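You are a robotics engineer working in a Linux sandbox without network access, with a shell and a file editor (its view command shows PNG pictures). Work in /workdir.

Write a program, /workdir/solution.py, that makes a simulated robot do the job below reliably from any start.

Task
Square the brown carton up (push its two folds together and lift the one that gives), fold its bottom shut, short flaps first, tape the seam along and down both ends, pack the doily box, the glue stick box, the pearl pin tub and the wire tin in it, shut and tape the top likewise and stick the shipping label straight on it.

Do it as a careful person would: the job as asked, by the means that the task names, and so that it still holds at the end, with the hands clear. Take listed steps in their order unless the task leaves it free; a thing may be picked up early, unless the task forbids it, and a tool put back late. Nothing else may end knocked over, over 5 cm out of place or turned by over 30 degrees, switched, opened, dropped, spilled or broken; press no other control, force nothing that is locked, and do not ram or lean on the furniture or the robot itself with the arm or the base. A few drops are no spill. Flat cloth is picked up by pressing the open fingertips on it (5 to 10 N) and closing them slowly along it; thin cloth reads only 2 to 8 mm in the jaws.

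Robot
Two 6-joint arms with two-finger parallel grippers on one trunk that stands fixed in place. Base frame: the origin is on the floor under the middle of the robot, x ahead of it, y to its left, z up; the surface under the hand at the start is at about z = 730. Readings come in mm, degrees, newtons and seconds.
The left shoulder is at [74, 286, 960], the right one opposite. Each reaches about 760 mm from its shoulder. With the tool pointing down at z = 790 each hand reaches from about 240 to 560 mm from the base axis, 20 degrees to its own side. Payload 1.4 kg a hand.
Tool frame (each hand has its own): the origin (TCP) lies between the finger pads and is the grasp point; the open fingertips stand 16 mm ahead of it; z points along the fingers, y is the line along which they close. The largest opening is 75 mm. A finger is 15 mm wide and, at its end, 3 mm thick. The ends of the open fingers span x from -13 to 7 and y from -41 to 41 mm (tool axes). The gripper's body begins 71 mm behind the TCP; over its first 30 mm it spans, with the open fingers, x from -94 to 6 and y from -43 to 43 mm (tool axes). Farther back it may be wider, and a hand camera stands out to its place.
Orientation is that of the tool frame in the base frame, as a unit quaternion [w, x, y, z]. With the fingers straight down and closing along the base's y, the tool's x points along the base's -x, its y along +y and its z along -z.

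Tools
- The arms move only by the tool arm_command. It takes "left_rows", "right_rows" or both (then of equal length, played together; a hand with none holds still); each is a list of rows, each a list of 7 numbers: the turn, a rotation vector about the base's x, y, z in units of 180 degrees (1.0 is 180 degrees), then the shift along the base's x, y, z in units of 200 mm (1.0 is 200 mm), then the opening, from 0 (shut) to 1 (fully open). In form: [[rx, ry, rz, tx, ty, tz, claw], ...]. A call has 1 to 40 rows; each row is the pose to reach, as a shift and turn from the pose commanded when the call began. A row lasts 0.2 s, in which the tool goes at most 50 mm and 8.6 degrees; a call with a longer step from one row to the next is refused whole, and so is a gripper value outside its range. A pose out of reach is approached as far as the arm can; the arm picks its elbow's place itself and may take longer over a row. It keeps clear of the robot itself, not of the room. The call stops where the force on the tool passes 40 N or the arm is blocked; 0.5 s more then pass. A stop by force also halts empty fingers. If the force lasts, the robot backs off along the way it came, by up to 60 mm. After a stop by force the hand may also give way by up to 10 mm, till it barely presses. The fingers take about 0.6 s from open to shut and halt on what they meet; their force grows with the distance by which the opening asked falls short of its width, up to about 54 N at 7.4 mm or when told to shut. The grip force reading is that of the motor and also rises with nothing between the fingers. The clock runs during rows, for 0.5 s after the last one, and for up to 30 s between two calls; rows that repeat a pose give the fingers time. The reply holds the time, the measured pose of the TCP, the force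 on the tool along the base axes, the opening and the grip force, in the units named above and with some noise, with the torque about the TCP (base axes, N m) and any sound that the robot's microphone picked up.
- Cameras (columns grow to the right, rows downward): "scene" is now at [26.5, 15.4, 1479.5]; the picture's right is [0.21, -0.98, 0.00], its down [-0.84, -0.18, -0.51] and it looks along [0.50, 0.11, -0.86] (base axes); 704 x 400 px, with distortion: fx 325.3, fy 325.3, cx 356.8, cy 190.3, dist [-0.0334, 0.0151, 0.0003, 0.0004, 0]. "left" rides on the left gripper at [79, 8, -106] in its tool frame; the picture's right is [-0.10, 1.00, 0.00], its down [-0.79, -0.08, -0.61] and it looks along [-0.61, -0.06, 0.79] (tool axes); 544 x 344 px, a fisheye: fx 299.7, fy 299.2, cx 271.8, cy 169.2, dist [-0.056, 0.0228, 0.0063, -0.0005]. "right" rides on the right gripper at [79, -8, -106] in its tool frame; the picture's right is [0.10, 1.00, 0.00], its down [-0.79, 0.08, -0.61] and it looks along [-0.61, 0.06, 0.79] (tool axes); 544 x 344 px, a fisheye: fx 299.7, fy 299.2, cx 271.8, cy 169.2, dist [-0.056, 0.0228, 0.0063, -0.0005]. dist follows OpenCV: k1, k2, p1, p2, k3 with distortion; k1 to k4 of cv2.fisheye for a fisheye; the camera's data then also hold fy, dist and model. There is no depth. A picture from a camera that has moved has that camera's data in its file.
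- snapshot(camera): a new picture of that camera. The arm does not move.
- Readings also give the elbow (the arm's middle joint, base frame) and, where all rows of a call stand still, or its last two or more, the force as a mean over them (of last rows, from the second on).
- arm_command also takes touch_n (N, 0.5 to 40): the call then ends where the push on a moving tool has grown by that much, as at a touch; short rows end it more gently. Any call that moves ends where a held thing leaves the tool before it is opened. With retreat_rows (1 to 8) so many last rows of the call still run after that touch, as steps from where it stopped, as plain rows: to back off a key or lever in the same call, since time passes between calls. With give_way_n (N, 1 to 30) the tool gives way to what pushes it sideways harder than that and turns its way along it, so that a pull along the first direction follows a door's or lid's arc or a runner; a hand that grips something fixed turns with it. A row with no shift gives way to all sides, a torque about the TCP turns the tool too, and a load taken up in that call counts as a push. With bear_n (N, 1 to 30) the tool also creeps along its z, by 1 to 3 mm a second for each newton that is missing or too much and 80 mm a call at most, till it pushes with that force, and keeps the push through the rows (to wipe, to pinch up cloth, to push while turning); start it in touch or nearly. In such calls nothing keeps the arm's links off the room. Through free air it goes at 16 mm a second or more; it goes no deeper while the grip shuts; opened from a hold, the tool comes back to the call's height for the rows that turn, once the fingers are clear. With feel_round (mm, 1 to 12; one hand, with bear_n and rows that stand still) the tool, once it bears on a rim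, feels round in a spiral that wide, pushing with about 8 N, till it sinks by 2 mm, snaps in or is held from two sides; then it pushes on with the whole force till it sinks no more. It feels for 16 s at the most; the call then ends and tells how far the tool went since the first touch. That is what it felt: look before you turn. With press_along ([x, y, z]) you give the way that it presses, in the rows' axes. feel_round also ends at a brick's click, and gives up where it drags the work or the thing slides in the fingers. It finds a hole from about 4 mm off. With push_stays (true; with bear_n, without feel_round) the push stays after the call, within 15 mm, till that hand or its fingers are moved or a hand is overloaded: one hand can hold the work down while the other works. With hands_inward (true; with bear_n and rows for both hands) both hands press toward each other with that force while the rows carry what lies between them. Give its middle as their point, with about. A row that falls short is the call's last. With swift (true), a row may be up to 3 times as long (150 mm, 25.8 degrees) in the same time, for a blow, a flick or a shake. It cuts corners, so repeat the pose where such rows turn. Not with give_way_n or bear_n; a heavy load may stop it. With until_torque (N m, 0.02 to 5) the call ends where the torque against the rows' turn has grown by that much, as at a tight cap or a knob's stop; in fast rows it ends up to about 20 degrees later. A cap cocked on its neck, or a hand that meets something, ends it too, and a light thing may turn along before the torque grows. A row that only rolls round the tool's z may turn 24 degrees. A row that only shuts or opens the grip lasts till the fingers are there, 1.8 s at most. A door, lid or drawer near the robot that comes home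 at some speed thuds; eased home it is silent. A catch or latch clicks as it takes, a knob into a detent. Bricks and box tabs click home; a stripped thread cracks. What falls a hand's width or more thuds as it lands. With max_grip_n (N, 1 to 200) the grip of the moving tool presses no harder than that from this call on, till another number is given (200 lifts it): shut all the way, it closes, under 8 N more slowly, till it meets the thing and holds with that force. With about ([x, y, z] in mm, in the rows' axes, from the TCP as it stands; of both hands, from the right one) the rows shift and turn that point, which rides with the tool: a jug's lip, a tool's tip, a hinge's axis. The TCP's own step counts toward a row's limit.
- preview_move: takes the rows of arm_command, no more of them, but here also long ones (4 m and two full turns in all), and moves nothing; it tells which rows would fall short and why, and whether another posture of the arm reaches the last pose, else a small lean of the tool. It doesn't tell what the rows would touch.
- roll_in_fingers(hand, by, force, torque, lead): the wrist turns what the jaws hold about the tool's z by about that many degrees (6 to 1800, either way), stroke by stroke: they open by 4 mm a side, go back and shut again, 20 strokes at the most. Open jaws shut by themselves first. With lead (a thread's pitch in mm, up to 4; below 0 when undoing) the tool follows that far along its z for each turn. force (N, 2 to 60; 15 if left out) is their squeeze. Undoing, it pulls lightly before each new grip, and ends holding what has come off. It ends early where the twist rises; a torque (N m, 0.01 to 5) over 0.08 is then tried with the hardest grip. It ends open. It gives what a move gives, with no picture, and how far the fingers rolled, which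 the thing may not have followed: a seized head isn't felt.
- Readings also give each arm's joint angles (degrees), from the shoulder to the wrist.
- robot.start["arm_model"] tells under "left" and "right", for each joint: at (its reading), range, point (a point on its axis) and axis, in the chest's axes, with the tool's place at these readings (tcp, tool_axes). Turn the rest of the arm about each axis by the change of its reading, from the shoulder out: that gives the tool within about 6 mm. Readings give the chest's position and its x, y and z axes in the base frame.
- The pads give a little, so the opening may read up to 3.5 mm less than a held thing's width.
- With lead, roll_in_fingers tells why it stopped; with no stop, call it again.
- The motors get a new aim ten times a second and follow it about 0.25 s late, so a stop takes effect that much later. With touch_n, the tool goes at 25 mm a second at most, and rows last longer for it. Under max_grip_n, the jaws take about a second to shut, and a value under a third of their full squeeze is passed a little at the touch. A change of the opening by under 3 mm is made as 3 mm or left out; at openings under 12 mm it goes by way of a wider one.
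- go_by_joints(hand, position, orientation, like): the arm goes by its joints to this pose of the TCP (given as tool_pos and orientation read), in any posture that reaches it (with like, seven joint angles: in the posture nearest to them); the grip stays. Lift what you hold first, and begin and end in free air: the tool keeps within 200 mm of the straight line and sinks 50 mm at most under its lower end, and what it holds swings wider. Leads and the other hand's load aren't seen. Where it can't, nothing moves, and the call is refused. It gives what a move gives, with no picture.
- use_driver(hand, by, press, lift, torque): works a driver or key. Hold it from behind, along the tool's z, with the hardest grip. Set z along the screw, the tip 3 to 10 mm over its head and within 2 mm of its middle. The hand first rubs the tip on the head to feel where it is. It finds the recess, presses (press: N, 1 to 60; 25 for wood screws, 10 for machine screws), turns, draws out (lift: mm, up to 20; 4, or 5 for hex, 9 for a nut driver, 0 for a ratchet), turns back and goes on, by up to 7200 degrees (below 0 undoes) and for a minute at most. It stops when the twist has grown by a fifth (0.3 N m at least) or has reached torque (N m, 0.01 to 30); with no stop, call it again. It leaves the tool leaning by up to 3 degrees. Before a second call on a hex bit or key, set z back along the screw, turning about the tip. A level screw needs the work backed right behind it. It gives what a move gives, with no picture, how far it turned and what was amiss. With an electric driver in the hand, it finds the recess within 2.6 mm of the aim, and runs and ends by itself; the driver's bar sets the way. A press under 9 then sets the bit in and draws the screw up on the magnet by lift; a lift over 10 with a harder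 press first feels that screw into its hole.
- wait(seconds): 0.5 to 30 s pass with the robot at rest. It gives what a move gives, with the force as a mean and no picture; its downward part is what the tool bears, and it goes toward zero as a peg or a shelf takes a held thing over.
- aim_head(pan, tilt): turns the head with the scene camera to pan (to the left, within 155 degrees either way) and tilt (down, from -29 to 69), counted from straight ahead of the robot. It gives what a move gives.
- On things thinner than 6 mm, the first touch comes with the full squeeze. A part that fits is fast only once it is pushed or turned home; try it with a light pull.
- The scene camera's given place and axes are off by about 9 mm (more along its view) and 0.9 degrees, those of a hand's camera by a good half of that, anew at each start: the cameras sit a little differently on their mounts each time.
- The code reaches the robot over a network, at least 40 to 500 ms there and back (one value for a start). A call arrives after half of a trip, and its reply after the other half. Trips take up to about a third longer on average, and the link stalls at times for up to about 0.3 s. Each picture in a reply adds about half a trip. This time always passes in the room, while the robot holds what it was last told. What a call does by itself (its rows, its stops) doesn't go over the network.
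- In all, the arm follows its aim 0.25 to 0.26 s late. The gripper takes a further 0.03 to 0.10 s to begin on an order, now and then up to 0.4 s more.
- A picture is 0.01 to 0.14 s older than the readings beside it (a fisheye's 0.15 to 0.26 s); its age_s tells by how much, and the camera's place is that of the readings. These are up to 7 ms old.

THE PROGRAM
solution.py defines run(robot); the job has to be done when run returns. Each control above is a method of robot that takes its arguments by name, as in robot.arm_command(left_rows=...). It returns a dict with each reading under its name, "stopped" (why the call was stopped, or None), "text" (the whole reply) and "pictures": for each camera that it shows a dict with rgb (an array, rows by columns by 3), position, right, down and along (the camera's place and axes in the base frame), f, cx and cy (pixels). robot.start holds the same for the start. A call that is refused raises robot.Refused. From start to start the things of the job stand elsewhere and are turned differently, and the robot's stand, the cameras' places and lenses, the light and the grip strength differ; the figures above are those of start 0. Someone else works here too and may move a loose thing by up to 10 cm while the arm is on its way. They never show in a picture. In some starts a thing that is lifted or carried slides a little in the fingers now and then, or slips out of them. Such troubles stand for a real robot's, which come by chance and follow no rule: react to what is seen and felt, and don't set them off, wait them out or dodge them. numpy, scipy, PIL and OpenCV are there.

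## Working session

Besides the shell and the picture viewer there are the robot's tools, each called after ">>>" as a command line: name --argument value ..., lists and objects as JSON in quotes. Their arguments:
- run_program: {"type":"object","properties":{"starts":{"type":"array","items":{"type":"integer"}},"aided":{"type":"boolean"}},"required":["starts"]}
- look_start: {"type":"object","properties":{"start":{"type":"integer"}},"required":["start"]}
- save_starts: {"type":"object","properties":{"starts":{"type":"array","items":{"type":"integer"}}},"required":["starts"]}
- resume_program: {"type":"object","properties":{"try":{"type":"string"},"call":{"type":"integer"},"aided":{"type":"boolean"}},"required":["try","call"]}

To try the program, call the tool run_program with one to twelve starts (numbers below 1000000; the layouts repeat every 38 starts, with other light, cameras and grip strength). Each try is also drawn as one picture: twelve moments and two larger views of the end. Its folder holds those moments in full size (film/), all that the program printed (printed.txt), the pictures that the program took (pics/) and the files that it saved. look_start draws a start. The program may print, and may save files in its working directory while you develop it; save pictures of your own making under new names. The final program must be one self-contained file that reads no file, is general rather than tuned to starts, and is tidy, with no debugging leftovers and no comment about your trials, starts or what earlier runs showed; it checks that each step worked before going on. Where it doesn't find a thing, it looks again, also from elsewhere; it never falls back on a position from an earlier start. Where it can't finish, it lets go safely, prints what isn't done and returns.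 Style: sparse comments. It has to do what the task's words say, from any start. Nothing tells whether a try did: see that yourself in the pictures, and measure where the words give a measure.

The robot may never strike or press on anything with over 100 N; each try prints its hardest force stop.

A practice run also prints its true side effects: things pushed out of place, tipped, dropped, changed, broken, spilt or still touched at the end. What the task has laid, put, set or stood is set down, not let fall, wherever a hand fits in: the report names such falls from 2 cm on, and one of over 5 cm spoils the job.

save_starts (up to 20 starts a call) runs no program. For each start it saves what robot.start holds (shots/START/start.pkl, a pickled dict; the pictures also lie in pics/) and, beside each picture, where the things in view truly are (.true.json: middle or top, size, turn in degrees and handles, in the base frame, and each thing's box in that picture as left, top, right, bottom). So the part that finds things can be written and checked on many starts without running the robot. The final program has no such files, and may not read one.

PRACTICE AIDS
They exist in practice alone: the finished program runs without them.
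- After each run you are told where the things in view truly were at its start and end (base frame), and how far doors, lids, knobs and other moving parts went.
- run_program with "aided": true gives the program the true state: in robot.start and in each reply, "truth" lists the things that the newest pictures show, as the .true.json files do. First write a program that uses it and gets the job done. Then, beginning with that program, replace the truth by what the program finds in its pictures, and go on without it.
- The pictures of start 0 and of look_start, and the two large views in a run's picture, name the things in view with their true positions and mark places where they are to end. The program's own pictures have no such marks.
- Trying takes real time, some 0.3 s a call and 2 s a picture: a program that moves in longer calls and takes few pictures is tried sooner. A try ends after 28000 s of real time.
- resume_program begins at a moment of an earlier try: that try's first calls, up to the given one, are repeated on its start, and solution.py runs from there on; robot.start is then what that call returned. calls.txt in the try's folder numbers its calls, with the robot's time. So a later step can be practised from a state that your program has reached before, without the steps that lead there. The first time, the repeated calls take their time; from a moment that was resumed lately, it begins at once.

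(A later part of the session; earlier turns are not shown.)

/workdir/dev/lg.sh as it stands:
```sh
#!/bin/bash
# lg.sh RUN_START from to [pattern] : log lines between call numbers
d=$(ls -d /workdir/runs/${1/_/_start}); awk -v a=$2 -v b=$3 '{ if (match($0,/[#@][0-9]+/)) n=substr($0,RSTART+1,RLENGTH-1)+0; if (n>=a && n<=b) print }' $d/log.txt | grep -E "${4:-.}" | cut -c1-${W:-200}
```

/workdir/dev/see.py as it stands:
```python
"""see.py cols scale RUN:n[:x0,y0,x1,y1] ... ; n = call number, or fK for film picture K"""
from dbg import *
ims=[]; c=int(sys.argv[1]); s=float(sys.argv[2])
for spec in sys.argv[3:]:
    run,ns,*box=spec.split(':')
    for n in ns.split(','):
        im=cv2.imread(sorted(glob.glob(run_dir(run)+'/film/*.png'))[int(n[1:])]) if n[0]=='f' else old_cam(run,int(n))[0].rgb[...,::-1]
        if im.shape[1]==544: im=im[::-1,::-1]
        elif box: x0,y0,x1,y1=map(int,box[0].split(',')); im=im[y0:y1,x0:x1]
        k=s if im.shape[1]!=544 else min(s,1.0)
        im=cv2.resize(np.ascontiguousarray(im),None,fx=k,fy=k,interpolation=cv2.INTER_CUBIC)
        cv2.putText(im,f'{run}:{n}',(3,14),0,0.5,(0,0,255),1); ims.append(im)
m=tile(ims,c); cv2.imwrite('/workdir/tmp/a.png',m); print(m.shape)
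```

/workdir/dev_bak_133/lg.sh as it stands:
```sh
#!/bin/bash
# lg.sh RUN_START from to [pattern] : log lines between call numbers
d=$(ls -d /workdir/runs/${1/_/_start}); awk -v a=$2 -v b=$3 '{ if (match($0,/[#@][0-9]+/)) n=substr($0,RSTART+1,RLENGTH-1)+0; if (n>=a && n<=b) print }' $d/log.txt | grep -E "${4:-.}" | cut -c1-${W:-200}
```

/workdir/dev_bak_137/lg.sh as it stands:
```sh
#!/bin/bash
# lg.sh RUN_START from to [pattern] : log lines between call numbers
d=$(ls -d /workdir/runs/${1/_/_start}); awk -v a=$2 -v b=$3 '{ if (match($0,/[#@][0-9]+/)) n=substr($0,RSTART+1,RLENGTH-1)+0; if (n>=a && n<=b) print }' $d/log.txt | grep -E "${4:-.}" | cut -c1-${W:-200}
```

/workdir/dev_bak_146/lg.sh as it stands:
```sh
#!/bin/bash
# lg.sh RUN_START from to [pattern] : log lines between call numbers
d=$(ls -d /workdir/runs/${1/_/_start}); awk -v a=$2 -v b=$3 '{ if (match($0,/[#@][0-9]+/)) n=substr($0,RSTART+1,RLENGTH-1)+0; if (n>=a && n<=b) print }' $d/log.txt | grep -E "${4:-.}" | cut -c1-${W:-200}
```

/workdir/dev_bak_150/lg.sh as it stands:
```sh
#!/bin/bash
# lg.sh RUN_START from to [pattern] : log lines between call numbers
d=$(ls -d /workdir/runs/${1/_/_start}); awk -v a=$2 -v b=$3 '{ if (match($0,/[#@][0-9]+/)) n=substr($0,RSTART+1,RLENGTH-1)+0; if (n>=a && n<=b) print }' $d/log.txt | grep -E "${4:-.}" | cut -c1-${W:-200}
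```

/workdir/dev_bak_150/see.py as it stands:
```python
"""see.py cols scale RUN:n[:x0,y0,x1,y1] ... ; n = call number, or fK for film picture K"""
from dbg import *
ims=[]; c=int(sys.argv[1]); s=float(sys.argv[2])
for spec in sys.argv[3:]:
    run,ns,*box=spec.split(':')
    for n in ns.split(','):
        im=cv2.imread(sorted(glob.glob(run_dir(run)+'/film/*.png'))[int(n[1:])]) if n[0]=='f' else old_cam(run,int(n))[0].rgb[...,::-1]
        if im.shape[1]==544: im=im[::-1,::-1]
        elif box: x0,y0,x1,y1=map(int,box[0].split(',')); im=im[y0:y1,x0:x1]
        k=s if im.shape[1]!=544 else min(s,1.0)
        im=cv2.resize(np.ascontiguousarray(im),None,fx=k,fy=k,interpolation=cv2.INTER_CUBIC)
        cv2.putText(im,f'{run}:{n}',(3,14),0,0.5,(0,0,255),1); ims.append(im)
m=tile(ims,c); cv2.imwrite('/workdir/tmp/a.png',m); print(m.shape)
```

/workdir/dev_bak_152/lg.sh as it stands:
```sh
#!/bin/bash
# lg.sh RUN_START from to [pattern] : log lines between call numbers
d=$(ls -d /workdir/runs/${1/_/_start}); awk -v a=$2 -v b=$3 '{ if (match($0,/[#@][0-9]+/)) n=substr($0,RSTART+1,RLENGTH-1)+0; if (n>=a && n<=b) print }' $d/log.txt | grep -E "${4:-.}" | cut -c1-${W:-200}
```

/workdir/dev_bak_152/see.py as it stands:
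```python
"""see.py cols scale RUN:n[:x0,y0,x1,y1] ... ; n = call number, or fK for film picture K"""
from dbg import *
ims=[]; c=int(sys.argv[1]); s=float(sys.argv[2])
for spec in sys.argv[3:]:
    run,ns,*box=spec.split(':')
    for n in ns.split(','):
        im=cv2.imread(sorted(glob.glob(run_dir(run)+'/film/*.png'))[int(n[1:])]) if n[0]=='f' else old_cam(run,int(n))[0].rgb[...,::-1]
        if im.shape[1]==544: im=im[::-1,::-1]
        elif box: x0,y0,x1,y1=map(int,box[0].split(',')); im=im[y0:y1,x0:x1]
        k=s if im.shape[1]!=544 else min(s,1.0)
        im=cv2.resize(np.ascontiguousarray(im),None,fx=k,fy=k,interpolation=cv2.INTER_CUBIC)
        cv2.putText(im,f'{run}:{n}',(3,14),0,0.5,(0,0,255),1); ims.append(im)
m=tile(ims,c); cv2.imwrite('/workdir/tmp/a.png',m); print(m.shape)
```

View /workdir/tmp/a.png

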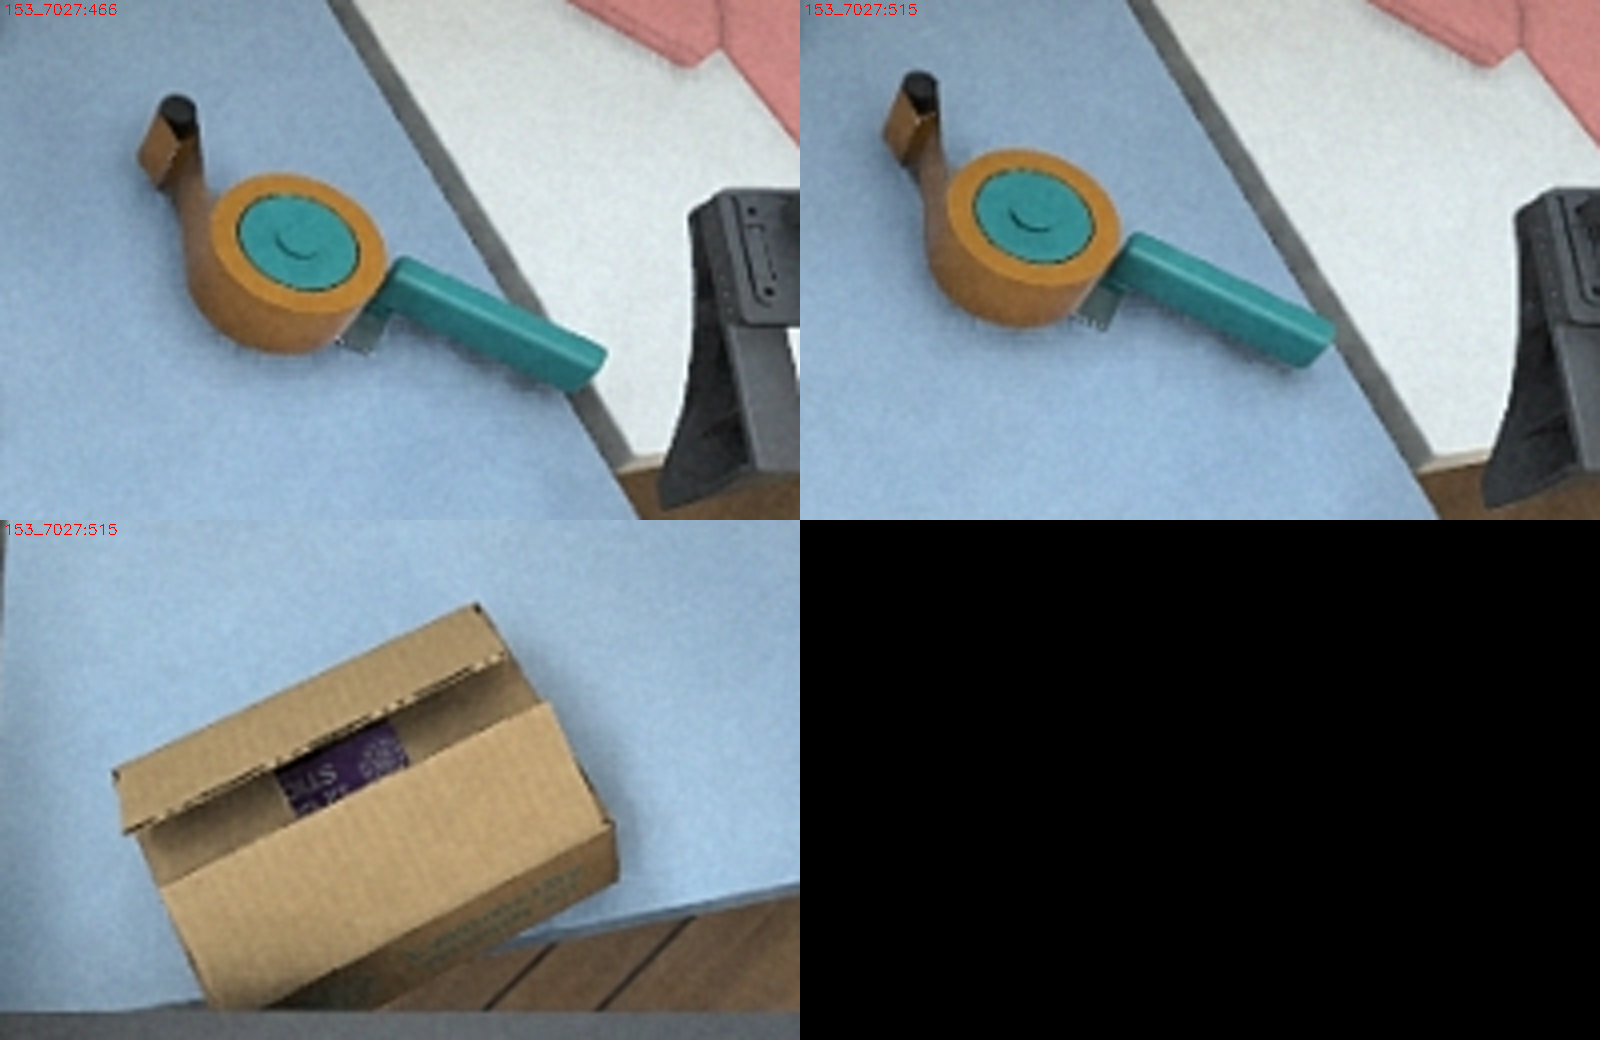

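```bash
cd /workdir/dev; python3 see.py 3 1.1 154_7027:466,467 155_7027:466,468,469 153_7027:469; cat shapes.py
```

```text
(880, 2322, 3)
from vision import *
from scipy.ndimage import binary_fill_holes, distance_transform_edt, map_coordinates

CELL = 4.0
HIDDEN = 190  # up to this x the robot's own plate hides the table from the head
PALE = 0.3  # paper and walls are less brown than this
LIGHT_BLUE = vec(-0.08, 0.09)  # the table's colour, for a camera that shows it white
GRID = np.stack(np.meshgrid(np.arange(60, 960, CELL), np.arange(-720, 640, CELL), [TABLE], indexing='ij'), -1)[:, :, 0]


def block(x, y, length, width, low, high):
    edge = np.linspace(-0.5, 0.5, 5)
    ring = [(a, b) for a in edge for b in edge if max(abs(a), abs(b)) == 0.5]
    return np.array([(x + a * length, y + b * width, z) for a, b in ring for z in (low, high)])


def drum(x, y, radius, low, high):
    return np.array([vec(x, y, z) + heading(a) * radius for a in range(0, 360, 15) for z in (low, high)])


# The convex coloured parts of each thing, in its own frame.
PARTS = {DOILIES: [('pink', block(0, 0, 105, 54, 0, 32))], GLUE: [('purple', block(0, 0, 108, 40, 0, 22))],
         TUB: [('teal', drum(0, 0, 26, 27, 35))], TIN: [('yellow', drum(0, 0, 25.5, 0, 26))],
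         GUN: [('teal', drum(36.5, 10, 36.5, 55, 55)), ('teal', block(-90, -17, 127, 20, 11, 47)),
               *[('dark', drum(140.5, -49.5, 12, 50, 56))] * 2],
         UPTURNED_GUN: [('teal', np.minimum(drum(36.5, -10, 34, 54, 54), (99, -20, 99))), ('teal', block(-95, 17, 117, 19, 8, 42))],
         LABEL: [('white', block(0, 0, 76, 114, 75, 75))] * 2 + [('black', block(0, 26, 110, 108, 75, 75))],
         FLAT: [('card', block(70, 0, 347, 232, 0, 7))]}


def placed(name, x):
    T, at = turn(Z, x[2]).T, vec(x[0], x[1], TABLE)
    seen = (HIDDEN if name == GUN else -999, -999, 0)
    return [(colour, np.maximum(at + pts @ T, seen)) for colour, pts in PARTS[name]]


def climb(score, x, steps, finest):
    x, scale = np.array(x, float), 1.0
    best = score(x)
    while scale > finest:
        moved = False
        for step in np.diag(steps)[np.flatnonzero(steps)] * scale:
            for sign in (1, -1):
                while (value := score(x + sign * step)) > best + 1e-3:
                    x, best, moved = x + sign * step, value, True
        scale /= 1 if moved else 2
    return x


def table_tint(cams):
    """The colour of the bare table in one camera's pictures; None if they are overexposed."""
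    tints, clipped = [], []
    for cam in cams:
        px = np.stack(np.meshgrid(*(np.arange(0, n, 3) for n in cam.rgb.shape[1::-1])), -1)
        tint = chroma(cv2.blur(cam.rgb, (3, 3)))[::3, ::3]
        good = (cam.rays(px)[..., 2] < -0.2) & (np.abs(cam.on_plane(px, TABLE)[..., :2] - (450, -50)) < (220, 400)).all(2)
        good &= (cam.rgb[::3, ::3].mean(2) > 85) & (np.abs(tint).max(2) < 0.3)
        tints.append(tint[good])
        clipped.append(cam.rgb[::3, ::3, 2][good] > 252)
    if np.concatenate(clipped).mean() > 0.45:
        return None
    tint = np.vstack(tints)
    warmth = tint[:, 0] - tint[:, 1]
    return np.median(tint[warmth < np.percentile(warmth, 10) + 0.08], 0)


def unclipped(rgb):
    """The colours of an overexposed picture, counted from the table's: white is taken for table, and card gets its red back."""
    tint = chroma(rgb) - LIGHT_BLUE * np.clip((255 - rgb[..., :1]) / 30 + (255 - rgb[..., 2:]) / 50, 0, 1)
    card = (rgb[..., 0] > 250) & ((tint[..., 1] > -0.55) | (rgb[..., 1] < 238))
    tint[..., 0] = np.where(card, np.maximum(tint[..., 0], -0.72 * tint[..., 1]), tint[..., 0])
    return tint


def bluish(warmth, plain):
    """The plain pixels that are as cool as the table; the light's colour may drift across the picture."""
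    terms = np.stack([np.ones(warmth.shape), *np.meshgrid(*(np.linspace(-1, 1, n) for n in warmth.shape[::-1]))], -1)
    mask = plain & (warmth < 0.12)
    for _ in range(4):
        some = mask[::4, ::4]
        known = terms[::4, ::4][some]
        drift = np.linalg.solve(known.T @ known + 5 * np.eye(3), known.T @ warmth[::4, ::4][some])
        mask = plain & (warmth < np.clip(terms @ drift + 0.075, 0.12, 0.26))
    return mask


def blown_out(light, table):
    """The white pixels into which the table fades."""
    unsure = cv2.erode(table.astype(np.uint8), np.ones((5, 5))) == 0
    closest = distance_transform_edt(unsure, return_distances=False, return_indices=True)
    return (light >= 249) & (light[tuple(closest)] > 236)


def cells(points):
    """The map's row and column of each point."""
    index = np.rint((points[..., :2] - GRID[0, 0, :2]) / CELL).astype(int)
    return tuple(np.moveaxis(np.clip(index, 0, np.array(GRID.shape[:2]) - 1), -1, 0))


def room_in(mask):
    """For each cell of a map, how far it lies inside the mask."""
    return cv2.distanceTransform(np.pad(mask, 1).astype(np.uint8), cv2.DIST_L2, 5)[1:-1, 1:-1] * CELL


class View:
    """The colours in a picture, counted from the table's, for laying outlines over them."""

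    def __init__(self, cam, reference, backdrop=False):
        self.cam, self.backdrop = cam, backdrop
        self.tint = (unclipped(cam.rgb) if reference is None else chroma(cam.rgb) - reference).astype(np.float32)
        self.light = cam.rgb.mean(2, dtype=np.float32)
        soft = cv2.blur(self.tint, (3, 3))
        warmth, plain = soft[..., 0] - soft[..., 1], (np.linalg.norm(soft, axis=2) < 0.2) & (self.light > 70)
        cool = plain & (warmth < 0.12)
        self.level = float(np.median(self.light[cool])) if cool.sum() > 500 else 180.0
        self.table = cool & (self.light > self.level / 2) | bluish(warmth, plain & (self.light > 0.72 * self.level))
        if reference is not None:
            self.table &= self.light < 249
            self.table |= blown_out(self.light, self.table)
        self.dark = (self.light < self.level * 0.55) & (np.linalg.norm(soft, axis=2) < 0.36)
        self.shares, self.sums = {}, {}
        cam.warmth = (self.tint[..., 0] - self.tint[..., 1]) / 0.78

    def share(self, colour):
        """How much of each pixel has this colour; print on it counts with it."""
        if colour not in self.shares:
            if colour in ('white', 'black'):
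                share = np.clip((self.light / self.level - 0.6) / 0.5, 0, 1) * (np.linalg.norm(self.tint, axis=2) < 0.4)
                share = 1 - share if colour == 'black' else share * ~(self.table & (self.light < min(1.12 * self.level, 249)))
            else:
                value, floor = self.measure(colour)
                pale = PALE if colour == 'card' else 0.0
                peak, low = (f(cv2.blur(value, (2, 2)), np.ones((5, 5))) for f in (cv2.dilate, cv2.erode))
                low = np.minimum(low, pale)
                share = np.clip((value - low) / (np.maximum(peak, floor) - low) * 1.5 - 0.25, 0, 1) * (peak > pale * 1.2)
            if colour != 'black':
                solid = cv2.morphologyEx((share > 0.5).astype(np.uint8), cv2.MORPH_CLOSE, np.ones((3, 3)))
                solid = solid if colour == 'white' else binary_fill_holes(solid).astype(np.uint8)
                share = np.maximum(share, cv2.erode(solid, np.ones((3, 3))))
            self.shares[colour] = share.astype(np.float32)
        return self.shares[colour]

    def measure(self, colour):
        """A value that is high on this colour, and the least that a clear patch of it has."""
        red, blue = self.tint[..., 0], self.tint[..., 1]
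        lit = np.clip(self.light / 25 - 1, 0, 1)
        if colour == 'teal':
            glossy = np.minimum(-red - blue, 0.3) * (red < -0.03) * (self.light > 0.6 * self.level)
            return np.maximum(-red * lit, glossy), 0.3
        if colour == 'dark':
            return self.dark.astype(np.float32), 1.0
        if colour == 'paper':
            return np.clip(0.62 - red + blue, 0, 0.3) * ~self.dark * (self.light > 0.8 * self.level), 0.3
        magenta = np.maximum(0.8 * red + 0.6 * blue, 0) * lit
        warm = np.maximum(0.5 * red - 0.87 * blue, 0) * lit
        weight = (magenta if colour in ('pink', 'purple') else warm) ** 4
        core = cv2.blur(self.tint * weight[..., None], (5, 5)) / (cv2.blur(weight, (5, 5)) + 1e-9)[..., None]
        if colour in ('pink', 'purple'):
            hue = np.degrees(np.arctan2(core[..., 1] + 0.1, core[..., 0] - 0.08))
            low, high = (-8, 33) if colour == 'pink' else (33, 80)
            return magenta * (low < hue) * (hue < high) * ~(self.dark & (colour == 'pink')), 0.2
        hue, strength = np.degrees(np.arctan2(core[..., 1], core[..., 0])), np.linalg.norm(core, axis=2)
        yellow = (-95 < hue) & (hue < -68) & (strength > 0.5)
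        if colour == 'yellow':
            return warm * yellow, 0.6
        brown = warm * (-85 < hue) * (hue < -38) * ~yellow * ~self.dark
        return (np.maximum(brown - 0.55, 0), 0.22) if colour == 'tape' else (np.minimum(brown, 0.5), 0.46)

    def inside(self, colour, pts):
        """Within the outline of a convex body: pixels of that colour, pixels that are surely not, and all."""
        if colour not in self.sums:
            share = self.share(colour)
            bare = cv2.dilate(self.table.astype(np.uint8), np.ones((5, 5))) > 0
            against = (1 - share) * np.where(bare | (colour in ('white', 'black')), 1, np.where(self.dark, 0.05, 0.3))
            telling = np.logical_not(self.backdrop) if colour == 'card' else 1
            self.sums[colour] = [np.cumsum(np.pad(a * telling, 1), 1) for a in (share, against)]
        hull = cv2.convexHull(self.cam.project(pts).astype(np.float32))[:, 0].astype(float)
        hull = np.vstack([hull, hull[:1]])
        along = np.r_[0, np.cumsum(np.linalg.norm(np.diff(hull, axis=0), axis=1))]
        at = np.union1d(along, np.linspace(0, along[-1], int(min(along[-1] / 1.5, 600)) + 2))
        x, y = (np.interp(at, along, hull[:, k]) for k in (0, 1))
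        dy, x, y = np.diff(y), (x[1:] + x[:-1]) / 2, (y[1:] + y[:-1]) / 2
        return vec(*(map_coordinates(a, [y + 1, x + 0.5], order=1, mode='nearest') @ dy for a in self.sums[colour]), x @ dy)

    def cover(self, parts):
        fingers = self.cam.name in HANDS  # they would pass for any dark part
        return sum(self.inside(colour, pts) for colour, pts in parts if not (fingers and colour == 'dark'))

    def match(self, model, starts, steps, cost=lambda x: 0.0):
        """The x that puts the parts model(x) best on their colours."""
        def score(x):
            right, wrong, _ = self.cover(model(x))
            return right - wrong - cost(x)

        rough = [climb(score, x, steps, 0.4) for x in sorted(starts, key=score)[-6:]]
        return climb(score, max(rough, key=score), np.array(steps) / 4, 0.1)

    def blobs(self, colour, height, least=25):
        """The patches of a colour: their place at this height and their pixel count."""
        count, _, stats, middles = cv2.connectedComponentsWithStats((self.share(colour) > 0.5).astype(np.uint8))
        return [(self.cam.on_plane(middles[k], TABLE + height), stats[k, 4]) for k in range(1, count)
                if stats[k, 4] >= least and self.cam.rays(middles[k])[2] < -0.1]

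    def plan(self, picture, height=0.0):
        """The picture as a map of the plane at this height."""
        px = self.cam.project(GRID + Z * height).astype(np.float32)
        ahead = (GRID + Z * height - self.cam.p) @ self.cam.R[:, 2] > 30
        return cv2.remap(picture.astype(np.float32), px[..., 0], px[..., 1], cv2.INTER_LINEAR) * ahead

    def label_starts(self, allowed):
        """Where a white patch of the label's size has a dark rim on three sides and table around that, after how well it does."""
        bright, plain = np.clip((self.light / self.level - 0.65) / 0.3, 0, 1), np.linalg.norm(self.tint, axis=2) < 0.45
        maps = self.plan(bright * plain, 75), self.plan((1 - bright) * plain, 75), self.plan(self.table, 75)
        near = GRID[:65, :65] - GRID[32, 32] + Z * TABLE
        best, open_to = [], allowed(GRID)
        for yaw in range(-180, 0, 10):
            feeder, label = (gaps(near, part[None]) for part in prisms(LABEL, 0 * Z, yaw))
            parts = label < -2, (label > 4) & (feeder < -4), (feeder > 8) & (feeder < 36) & (label > 8)
            paper, rim, around = (cv2.filter2D(plan, -1, part / part.sum()) for plan, part in zip(maps, parts))
            fit = paper * rim * np.minimum(around / 0.2, 1) * open_to
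            best.append((fit.max(), *GRID.reshape(-1, 3)[fit.argmax(), :2], yaw))
        return max(best)[0], [max(best)[1:]]

    def worth(self, name, x):
        """From 0 to 1: how well the picture shows the thing at this place."""
        right, wrong, area = self.cover(placed(name, x))
        return (right + (area - right - wrong) / 4) / area

    def refine(self, name, starts):
        return self.match(lambda x: placed(name, x), starts, (6, 6, 0 if name in ROUND else 6))

    def locate(self, name, allowed):
        """The likeliest place (x, y, yaw) of a thing on the table, after its worth."""
        if name == LABEL:
            worth, starts = self.label_starts(allowed)
            return worth, self.refine(name, starts)
        colour, pts = PARTS[name][0]
        middle = pts.mean(0)
        turns = (0,) if name in ROUND else range(0, 360, 8) if name in (GUN, UPTURNED_GUN) else range(-160, 0, 45)
        found = [(0.0, np.zeros(3))]
        for at, count in self.blobs(colour, middle[2]):
            starts = [vec(*(at - turn(Z, yaw) @ middle)[:2], yaw) for yaw in turns]
            if allowed(at) and 0.25 < count / self.inside(*placed(name, starts[0])[0])[2] < 1.9:
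                x = self.refine(name, starts)
                explained = min(1, self.inside(*placed(name, x)[0])[0] / count * 1.15)
                found.append((self.worth(name, x) * explained ** 2, x))
        worth, x = max(found, key=lambda f: f[0])
        if name == FLAT and wrap(x[2]) > 0:
            x = x + vec(*(heading(x[2]) * WIDTH)[:2], 180)
        return worth, vec(*x[:2], wrap(x[2]))
```

View /workdir/tmp/a.png

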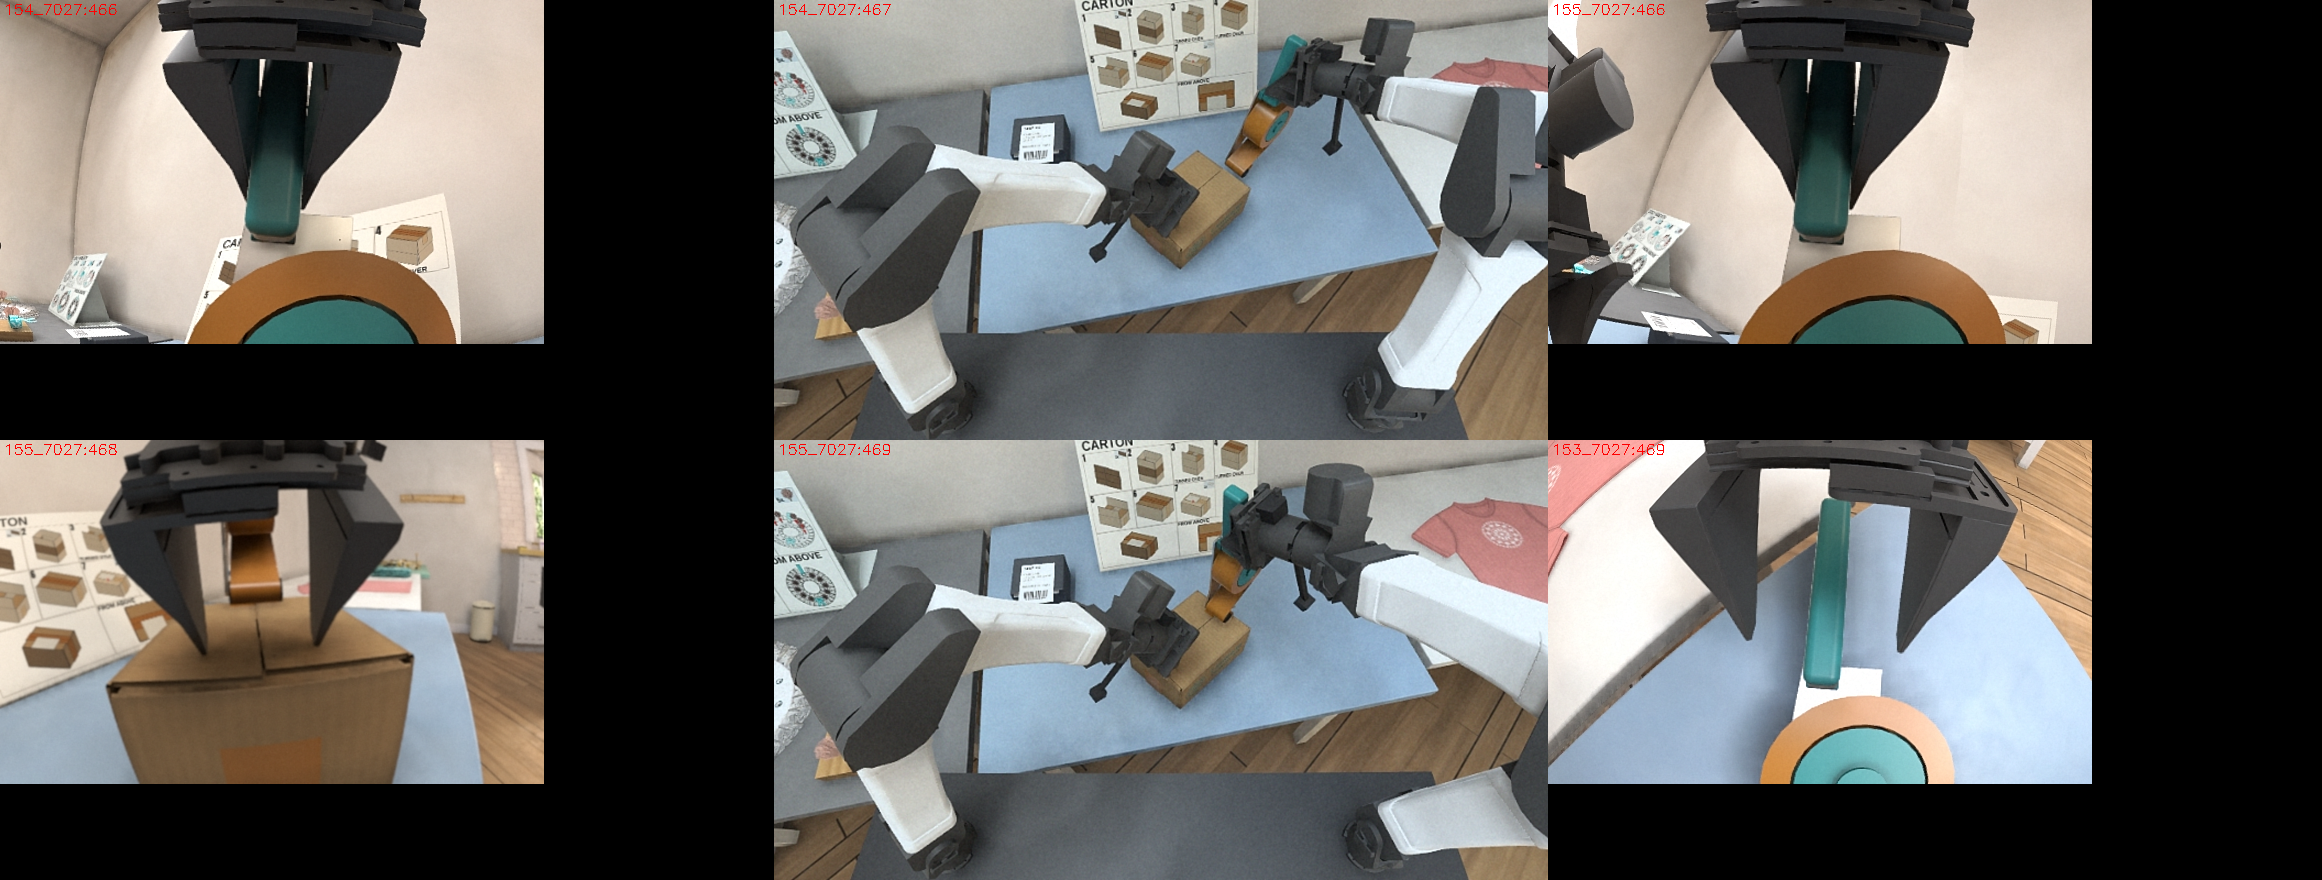

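```bash
cd /workdir/dev; W=170 ./lg.sh 153_7028 60 150 "^@|^!!|^==|relocate|take:|drag" | head -70
```

```text
@65 locate flat carton worth 0.96 [321.2  11.2 -79. ] err [17.2  2.2] 0.0 0.1s
@65 solve 0.58 [-18.1  -0.6  -0.1  -0.2   1.1  -7.6  -1.    0.   -0.5   1.5   2.1  -9.7  -0.1   0.2   0.1   2.6  -8.8  -2.1   0.4   0.1   0.2  -1.4  -0.2   0.1   6.8  -2.
@66 locate flat carton worth 0.96 [303.1   9.9 -78.2] err [-0.9  0.9] 0.8 0.1s
@66 locate tape gun worth 0.88 [ 435.1 -411.3   21. ] err [-0.9  3.7] 0.0 0.6s
@66 locate shipping label worth 0.96 [476.8 346.4 -89.2] err [-2.2  3.4] 0.8 0.4s
@66 locate doily box worth 0.97 [441.3 193.7 -78.8] err [-1.7  2.7] -0.8 0.1s
@66 locate glue stick box worth 0.94 [ 354.7  409.4 -163. ] err [-2.3  4.4] 1.0 0.1s
@66 locate pearl pin tub worth 0.90 [ 540.4 -202.     0. ] err [0.4 3. ] 0.0 0.0s
@66 locate wire tin worth 0.87 [ 612.6 -264.7    0. ] err [0.6 2.3] 0.0 0.0s
== 1 squaring the carton up call 66 t69 | c[304, 9, 732] y-79 t0 lw=2
@67 carton [300.9  11.4] -78.6 skew 2.0 [] agree 0.87 err [-3.1  2.4] 0.5 0.0 | c[304, 9, 732] y-79 t0 lw=2 0.1s
@67 squaring_place (array([380.,  30., 730.]), -88.0) 0.1s
@68 locate doily box worth 0.97 [441.1 193.8 -78.8] err [-1.9  2.8] -0.8 0.1s
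@68 locate glue stick box worth 0.94 [ 354.4  409.3 -163.2] err [-2.6  4.3] 0.8 0.1s
@68 locate pearl pin tub worth 0.90 [ 540.3 -202.2    0. ] err [0.3 2.8] 0.0 0.0s
@68 locate wire tin worth 0.87 [ 612.6 -264.7    0. ] err [0.6 2.3] 0.0 0.0s
@69 locate doily box worth 0.97 [441.3 193.7 -78.8] err [-1.7  2.7] -0.8 0.1s
  #70 take:61<relocate:163  L [447.1 153.1 809.7] F[ 0.1 -0.2  0.4] o74.9   
@72 confirm doily box  err [-1.9  5.1] -0.5
  #73 pick:71<take:64 {'touch_n': 12} L [447.2 154.9 764.5] F[-0.6  0.3  1.1] o74.9   
  #74 pick:75<take:64 {'max_grip_n': 7} L [447.6 155.3 763.5] F[ 1.1 -1.4  0.9] o53.3   
  #75 pick:76<take:64 {'max_grip_n': 18} L [447.6 155.3 763.5] F[ 0.  -0.9  0. ] o52.9   
  #76 pick:85<take:64  L [447.2 155.6 786.9] F[-0.7 -0.6 -1.9] o52.9   
@76 spot (array([300., 272., 730.]), 23.374600765206026, 25) 0.1s
  #77 set_down:146<relocate:165  L [326.3 281.8 782.7] F[0.5 0.3 1.4] o52.9   
  #78 set_down:147<relocate:165 {'touch_n': 6} L [327.  281.4 760.7] F[0.1 0.8 1.3] o52.9  stopped in row 7 (left hand): touch [line] 
  #79 set_down:148<relocate:165 {'max_grip_n': 200} L [325.8 281.5 759.9] F[ 0.7 -0.2 -0.4] o74.9   
  #80 set_down:151<relocate:165  L [326.4 280.4 879.1] F[-0.7 -1.2 -0.7] o74.9   
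  #81 relocate:166<make_way:96  L [ 280.7  420.4 1010.4] F[1.1 1.4 1.6] o74.9   
@84 expect [0.  0.2 0. ] c[304, 9, 732] y-79 t0 lw=2
@92 carton [381.   25.8] -86.1 skew 2.0 [] agree 0.88 err [-1.   2.8] 16.5 0.0 | c[382, 23, 732] y-86 t0 lw=2 0.1s
@92 squaring_place (array([380.,  30., 730.]), -88.0) 0.1s
@93 locate doily box worth 0.97 [304.2 272.5  23.8] err [-1.8  3.5] -0.2 0.1s
@93 locate glue stick box worth 0.94 [ 354.5  409.3 -162.2] err [-2.5  4.3] 1.8 0.1s
@93 locate pearl pin tub worth 0.90 [ 540.4 -202.     0. ] err [0.4 3. ] 0.0 0.0s
@93 locate wire tin worth 0.88 [ 612.6 -264.7    0. ] err [0.6 2.3] 0.0 0.0s
@94 locate pearl pin tub worth 0.90 [ 540.4 -202.     0. ] err [0.4 3. ] 0.0 0.0s
  #95 take:61<relocate:163  R [ 522. -242.  827.] F[ 0.7 -0.6 -0.3] o74.9   
!! #97 Upset the pearl pin tub has moved confirm:140<take:62
@97 confirm pearl pin tub the pearl pin tub has moved err [0.4 3. ] 0.0
@103 carton [381.   25.8] -86.1 skew 2.0 [] agree 0.88 err [-1.   2.8] 0.2 0.0 | c[382, 23, 732] y-86 t0 lw=2 0.0s
@103 squaring_place (array([380.,  30., 730.]), -88.0) 0.1s
@104 locate doily box worth 0.97 [304.  272.4  23.9] err [-2.   3.4] -0.1 0.1s
@104 locate glue stick box worth 0.94 [ 354.4  409.1 -162.2] err [-2.6  4.1] 1.8 0.0s
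@104 locate pearl pin tub worth 0.90 [ 540.4 -202.2    0. ] err [0.4 2.8] 0.0 0.0s
@104 locate wire tin worth 0.87 [ 612.6 -264.7    0. ] err [0.6 2.3] 0.0 0.0s
@105 locate pearl pin tub worth 0.90 [ 540.3 -202.2    0. ] err [0.3 2.8] 0.0 0.0s
  #106 take:61<relocate:163  R [ 523.  -241.2  827.5] F[ 0.  -0.2  1.5] o74.9   
@108 confirm pearl pin tub  err [0.3 2.8] 0.0
  #109 pick:71<take:64 {'touch_n': 12} R [ 523.2 -241.   784.7] F[3.7 0.1 5.7] o74.9   
  #110 pick:72<take:64 {'touch_n': 12} R [ 522.4 -241.1  783.1] F[-2.5 -0.5  9.6] o74.9   
  #111 pick:75<take:64 {'max_grip_n': 7} R [ 524.7 -238.7  780.8] F[-2.1  0.5  4.5] o0.0   
  #112 pick:76<take:64 {'max_grip_n': 18} R [ 524.7 -238.7  780.8] F[-1.8  0.7  4.7] o0.0   
!! #112 Upset the pearl pin tub isn't in the fingers pick:81<take:64
@118 carton [381.   25.8] -86.1 skew 2.0 [] agree 0.88 err [-1.   2.8] 0.2 0.0 | c[382, 23, 732] y-86 t0 lw=2 0.0s
@118 squaring_place (array([380.,  30., 730.]), -88.0) 0.1s
@119 locate doily box worth 0.97 [304.  272.5  23.8] err [-2.   3.5] -0.2 0.0s
@119 locate glue stick box worth 0.94 [354.4 409.3  17.8] err [-2.6  4.3] 1.8 0.1s
@119 locate pearl pin tub worth 0.90 [ 530.5 -229.9    0. ] err [-0.5  3.1] 0.0 0.0s
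@119 locate wire tin worth 0.88 [ 612.6 -264.7    0. ] err [0.6 2.3] 0.0 0.0s
@121 expect [-0.2  0.  -0.2] c[382, 23, 732] y-86 t0 lw=2
@147 carton [382.5  22.8] -87.2 skew 2.0 [] agree 0.88 err [-0.5  2.8] -0.1 0.0 | c[383, 20, 732] y-87 t0 lw=2 0.1s
@147 squaring_place (array([380.,  30., 730.]), -88.0) 0.1s
@148 locate doily box worth 0.97 [304.3 272.5  23.8] err [-1.7  3.5] -0.2 0.1s
@148 locate glue stick box worth 0.94 [354.4 409.1  17.8] err [-2.6  4.1] 1.8 0.1s
@148 locate pearl pin tub worth 0.91 [ 531. -230.    0.] err [-0.  3.] 0.0 0.0s
@148 locate wire tin worth 0.87 [ 612.5 -264.7    0. ] err [0.5 2.3] 0.0 0.0s
@149 locate pearl pin tub worth 0.91 [ 531.2 -230.     0. ] err [0.2 3. ] 0.0 0.0s
  #150 take:61<relocate:163  R [ 507.7 -265.1  822.2] F[-3.8  0.   0. ] o74.9   
```

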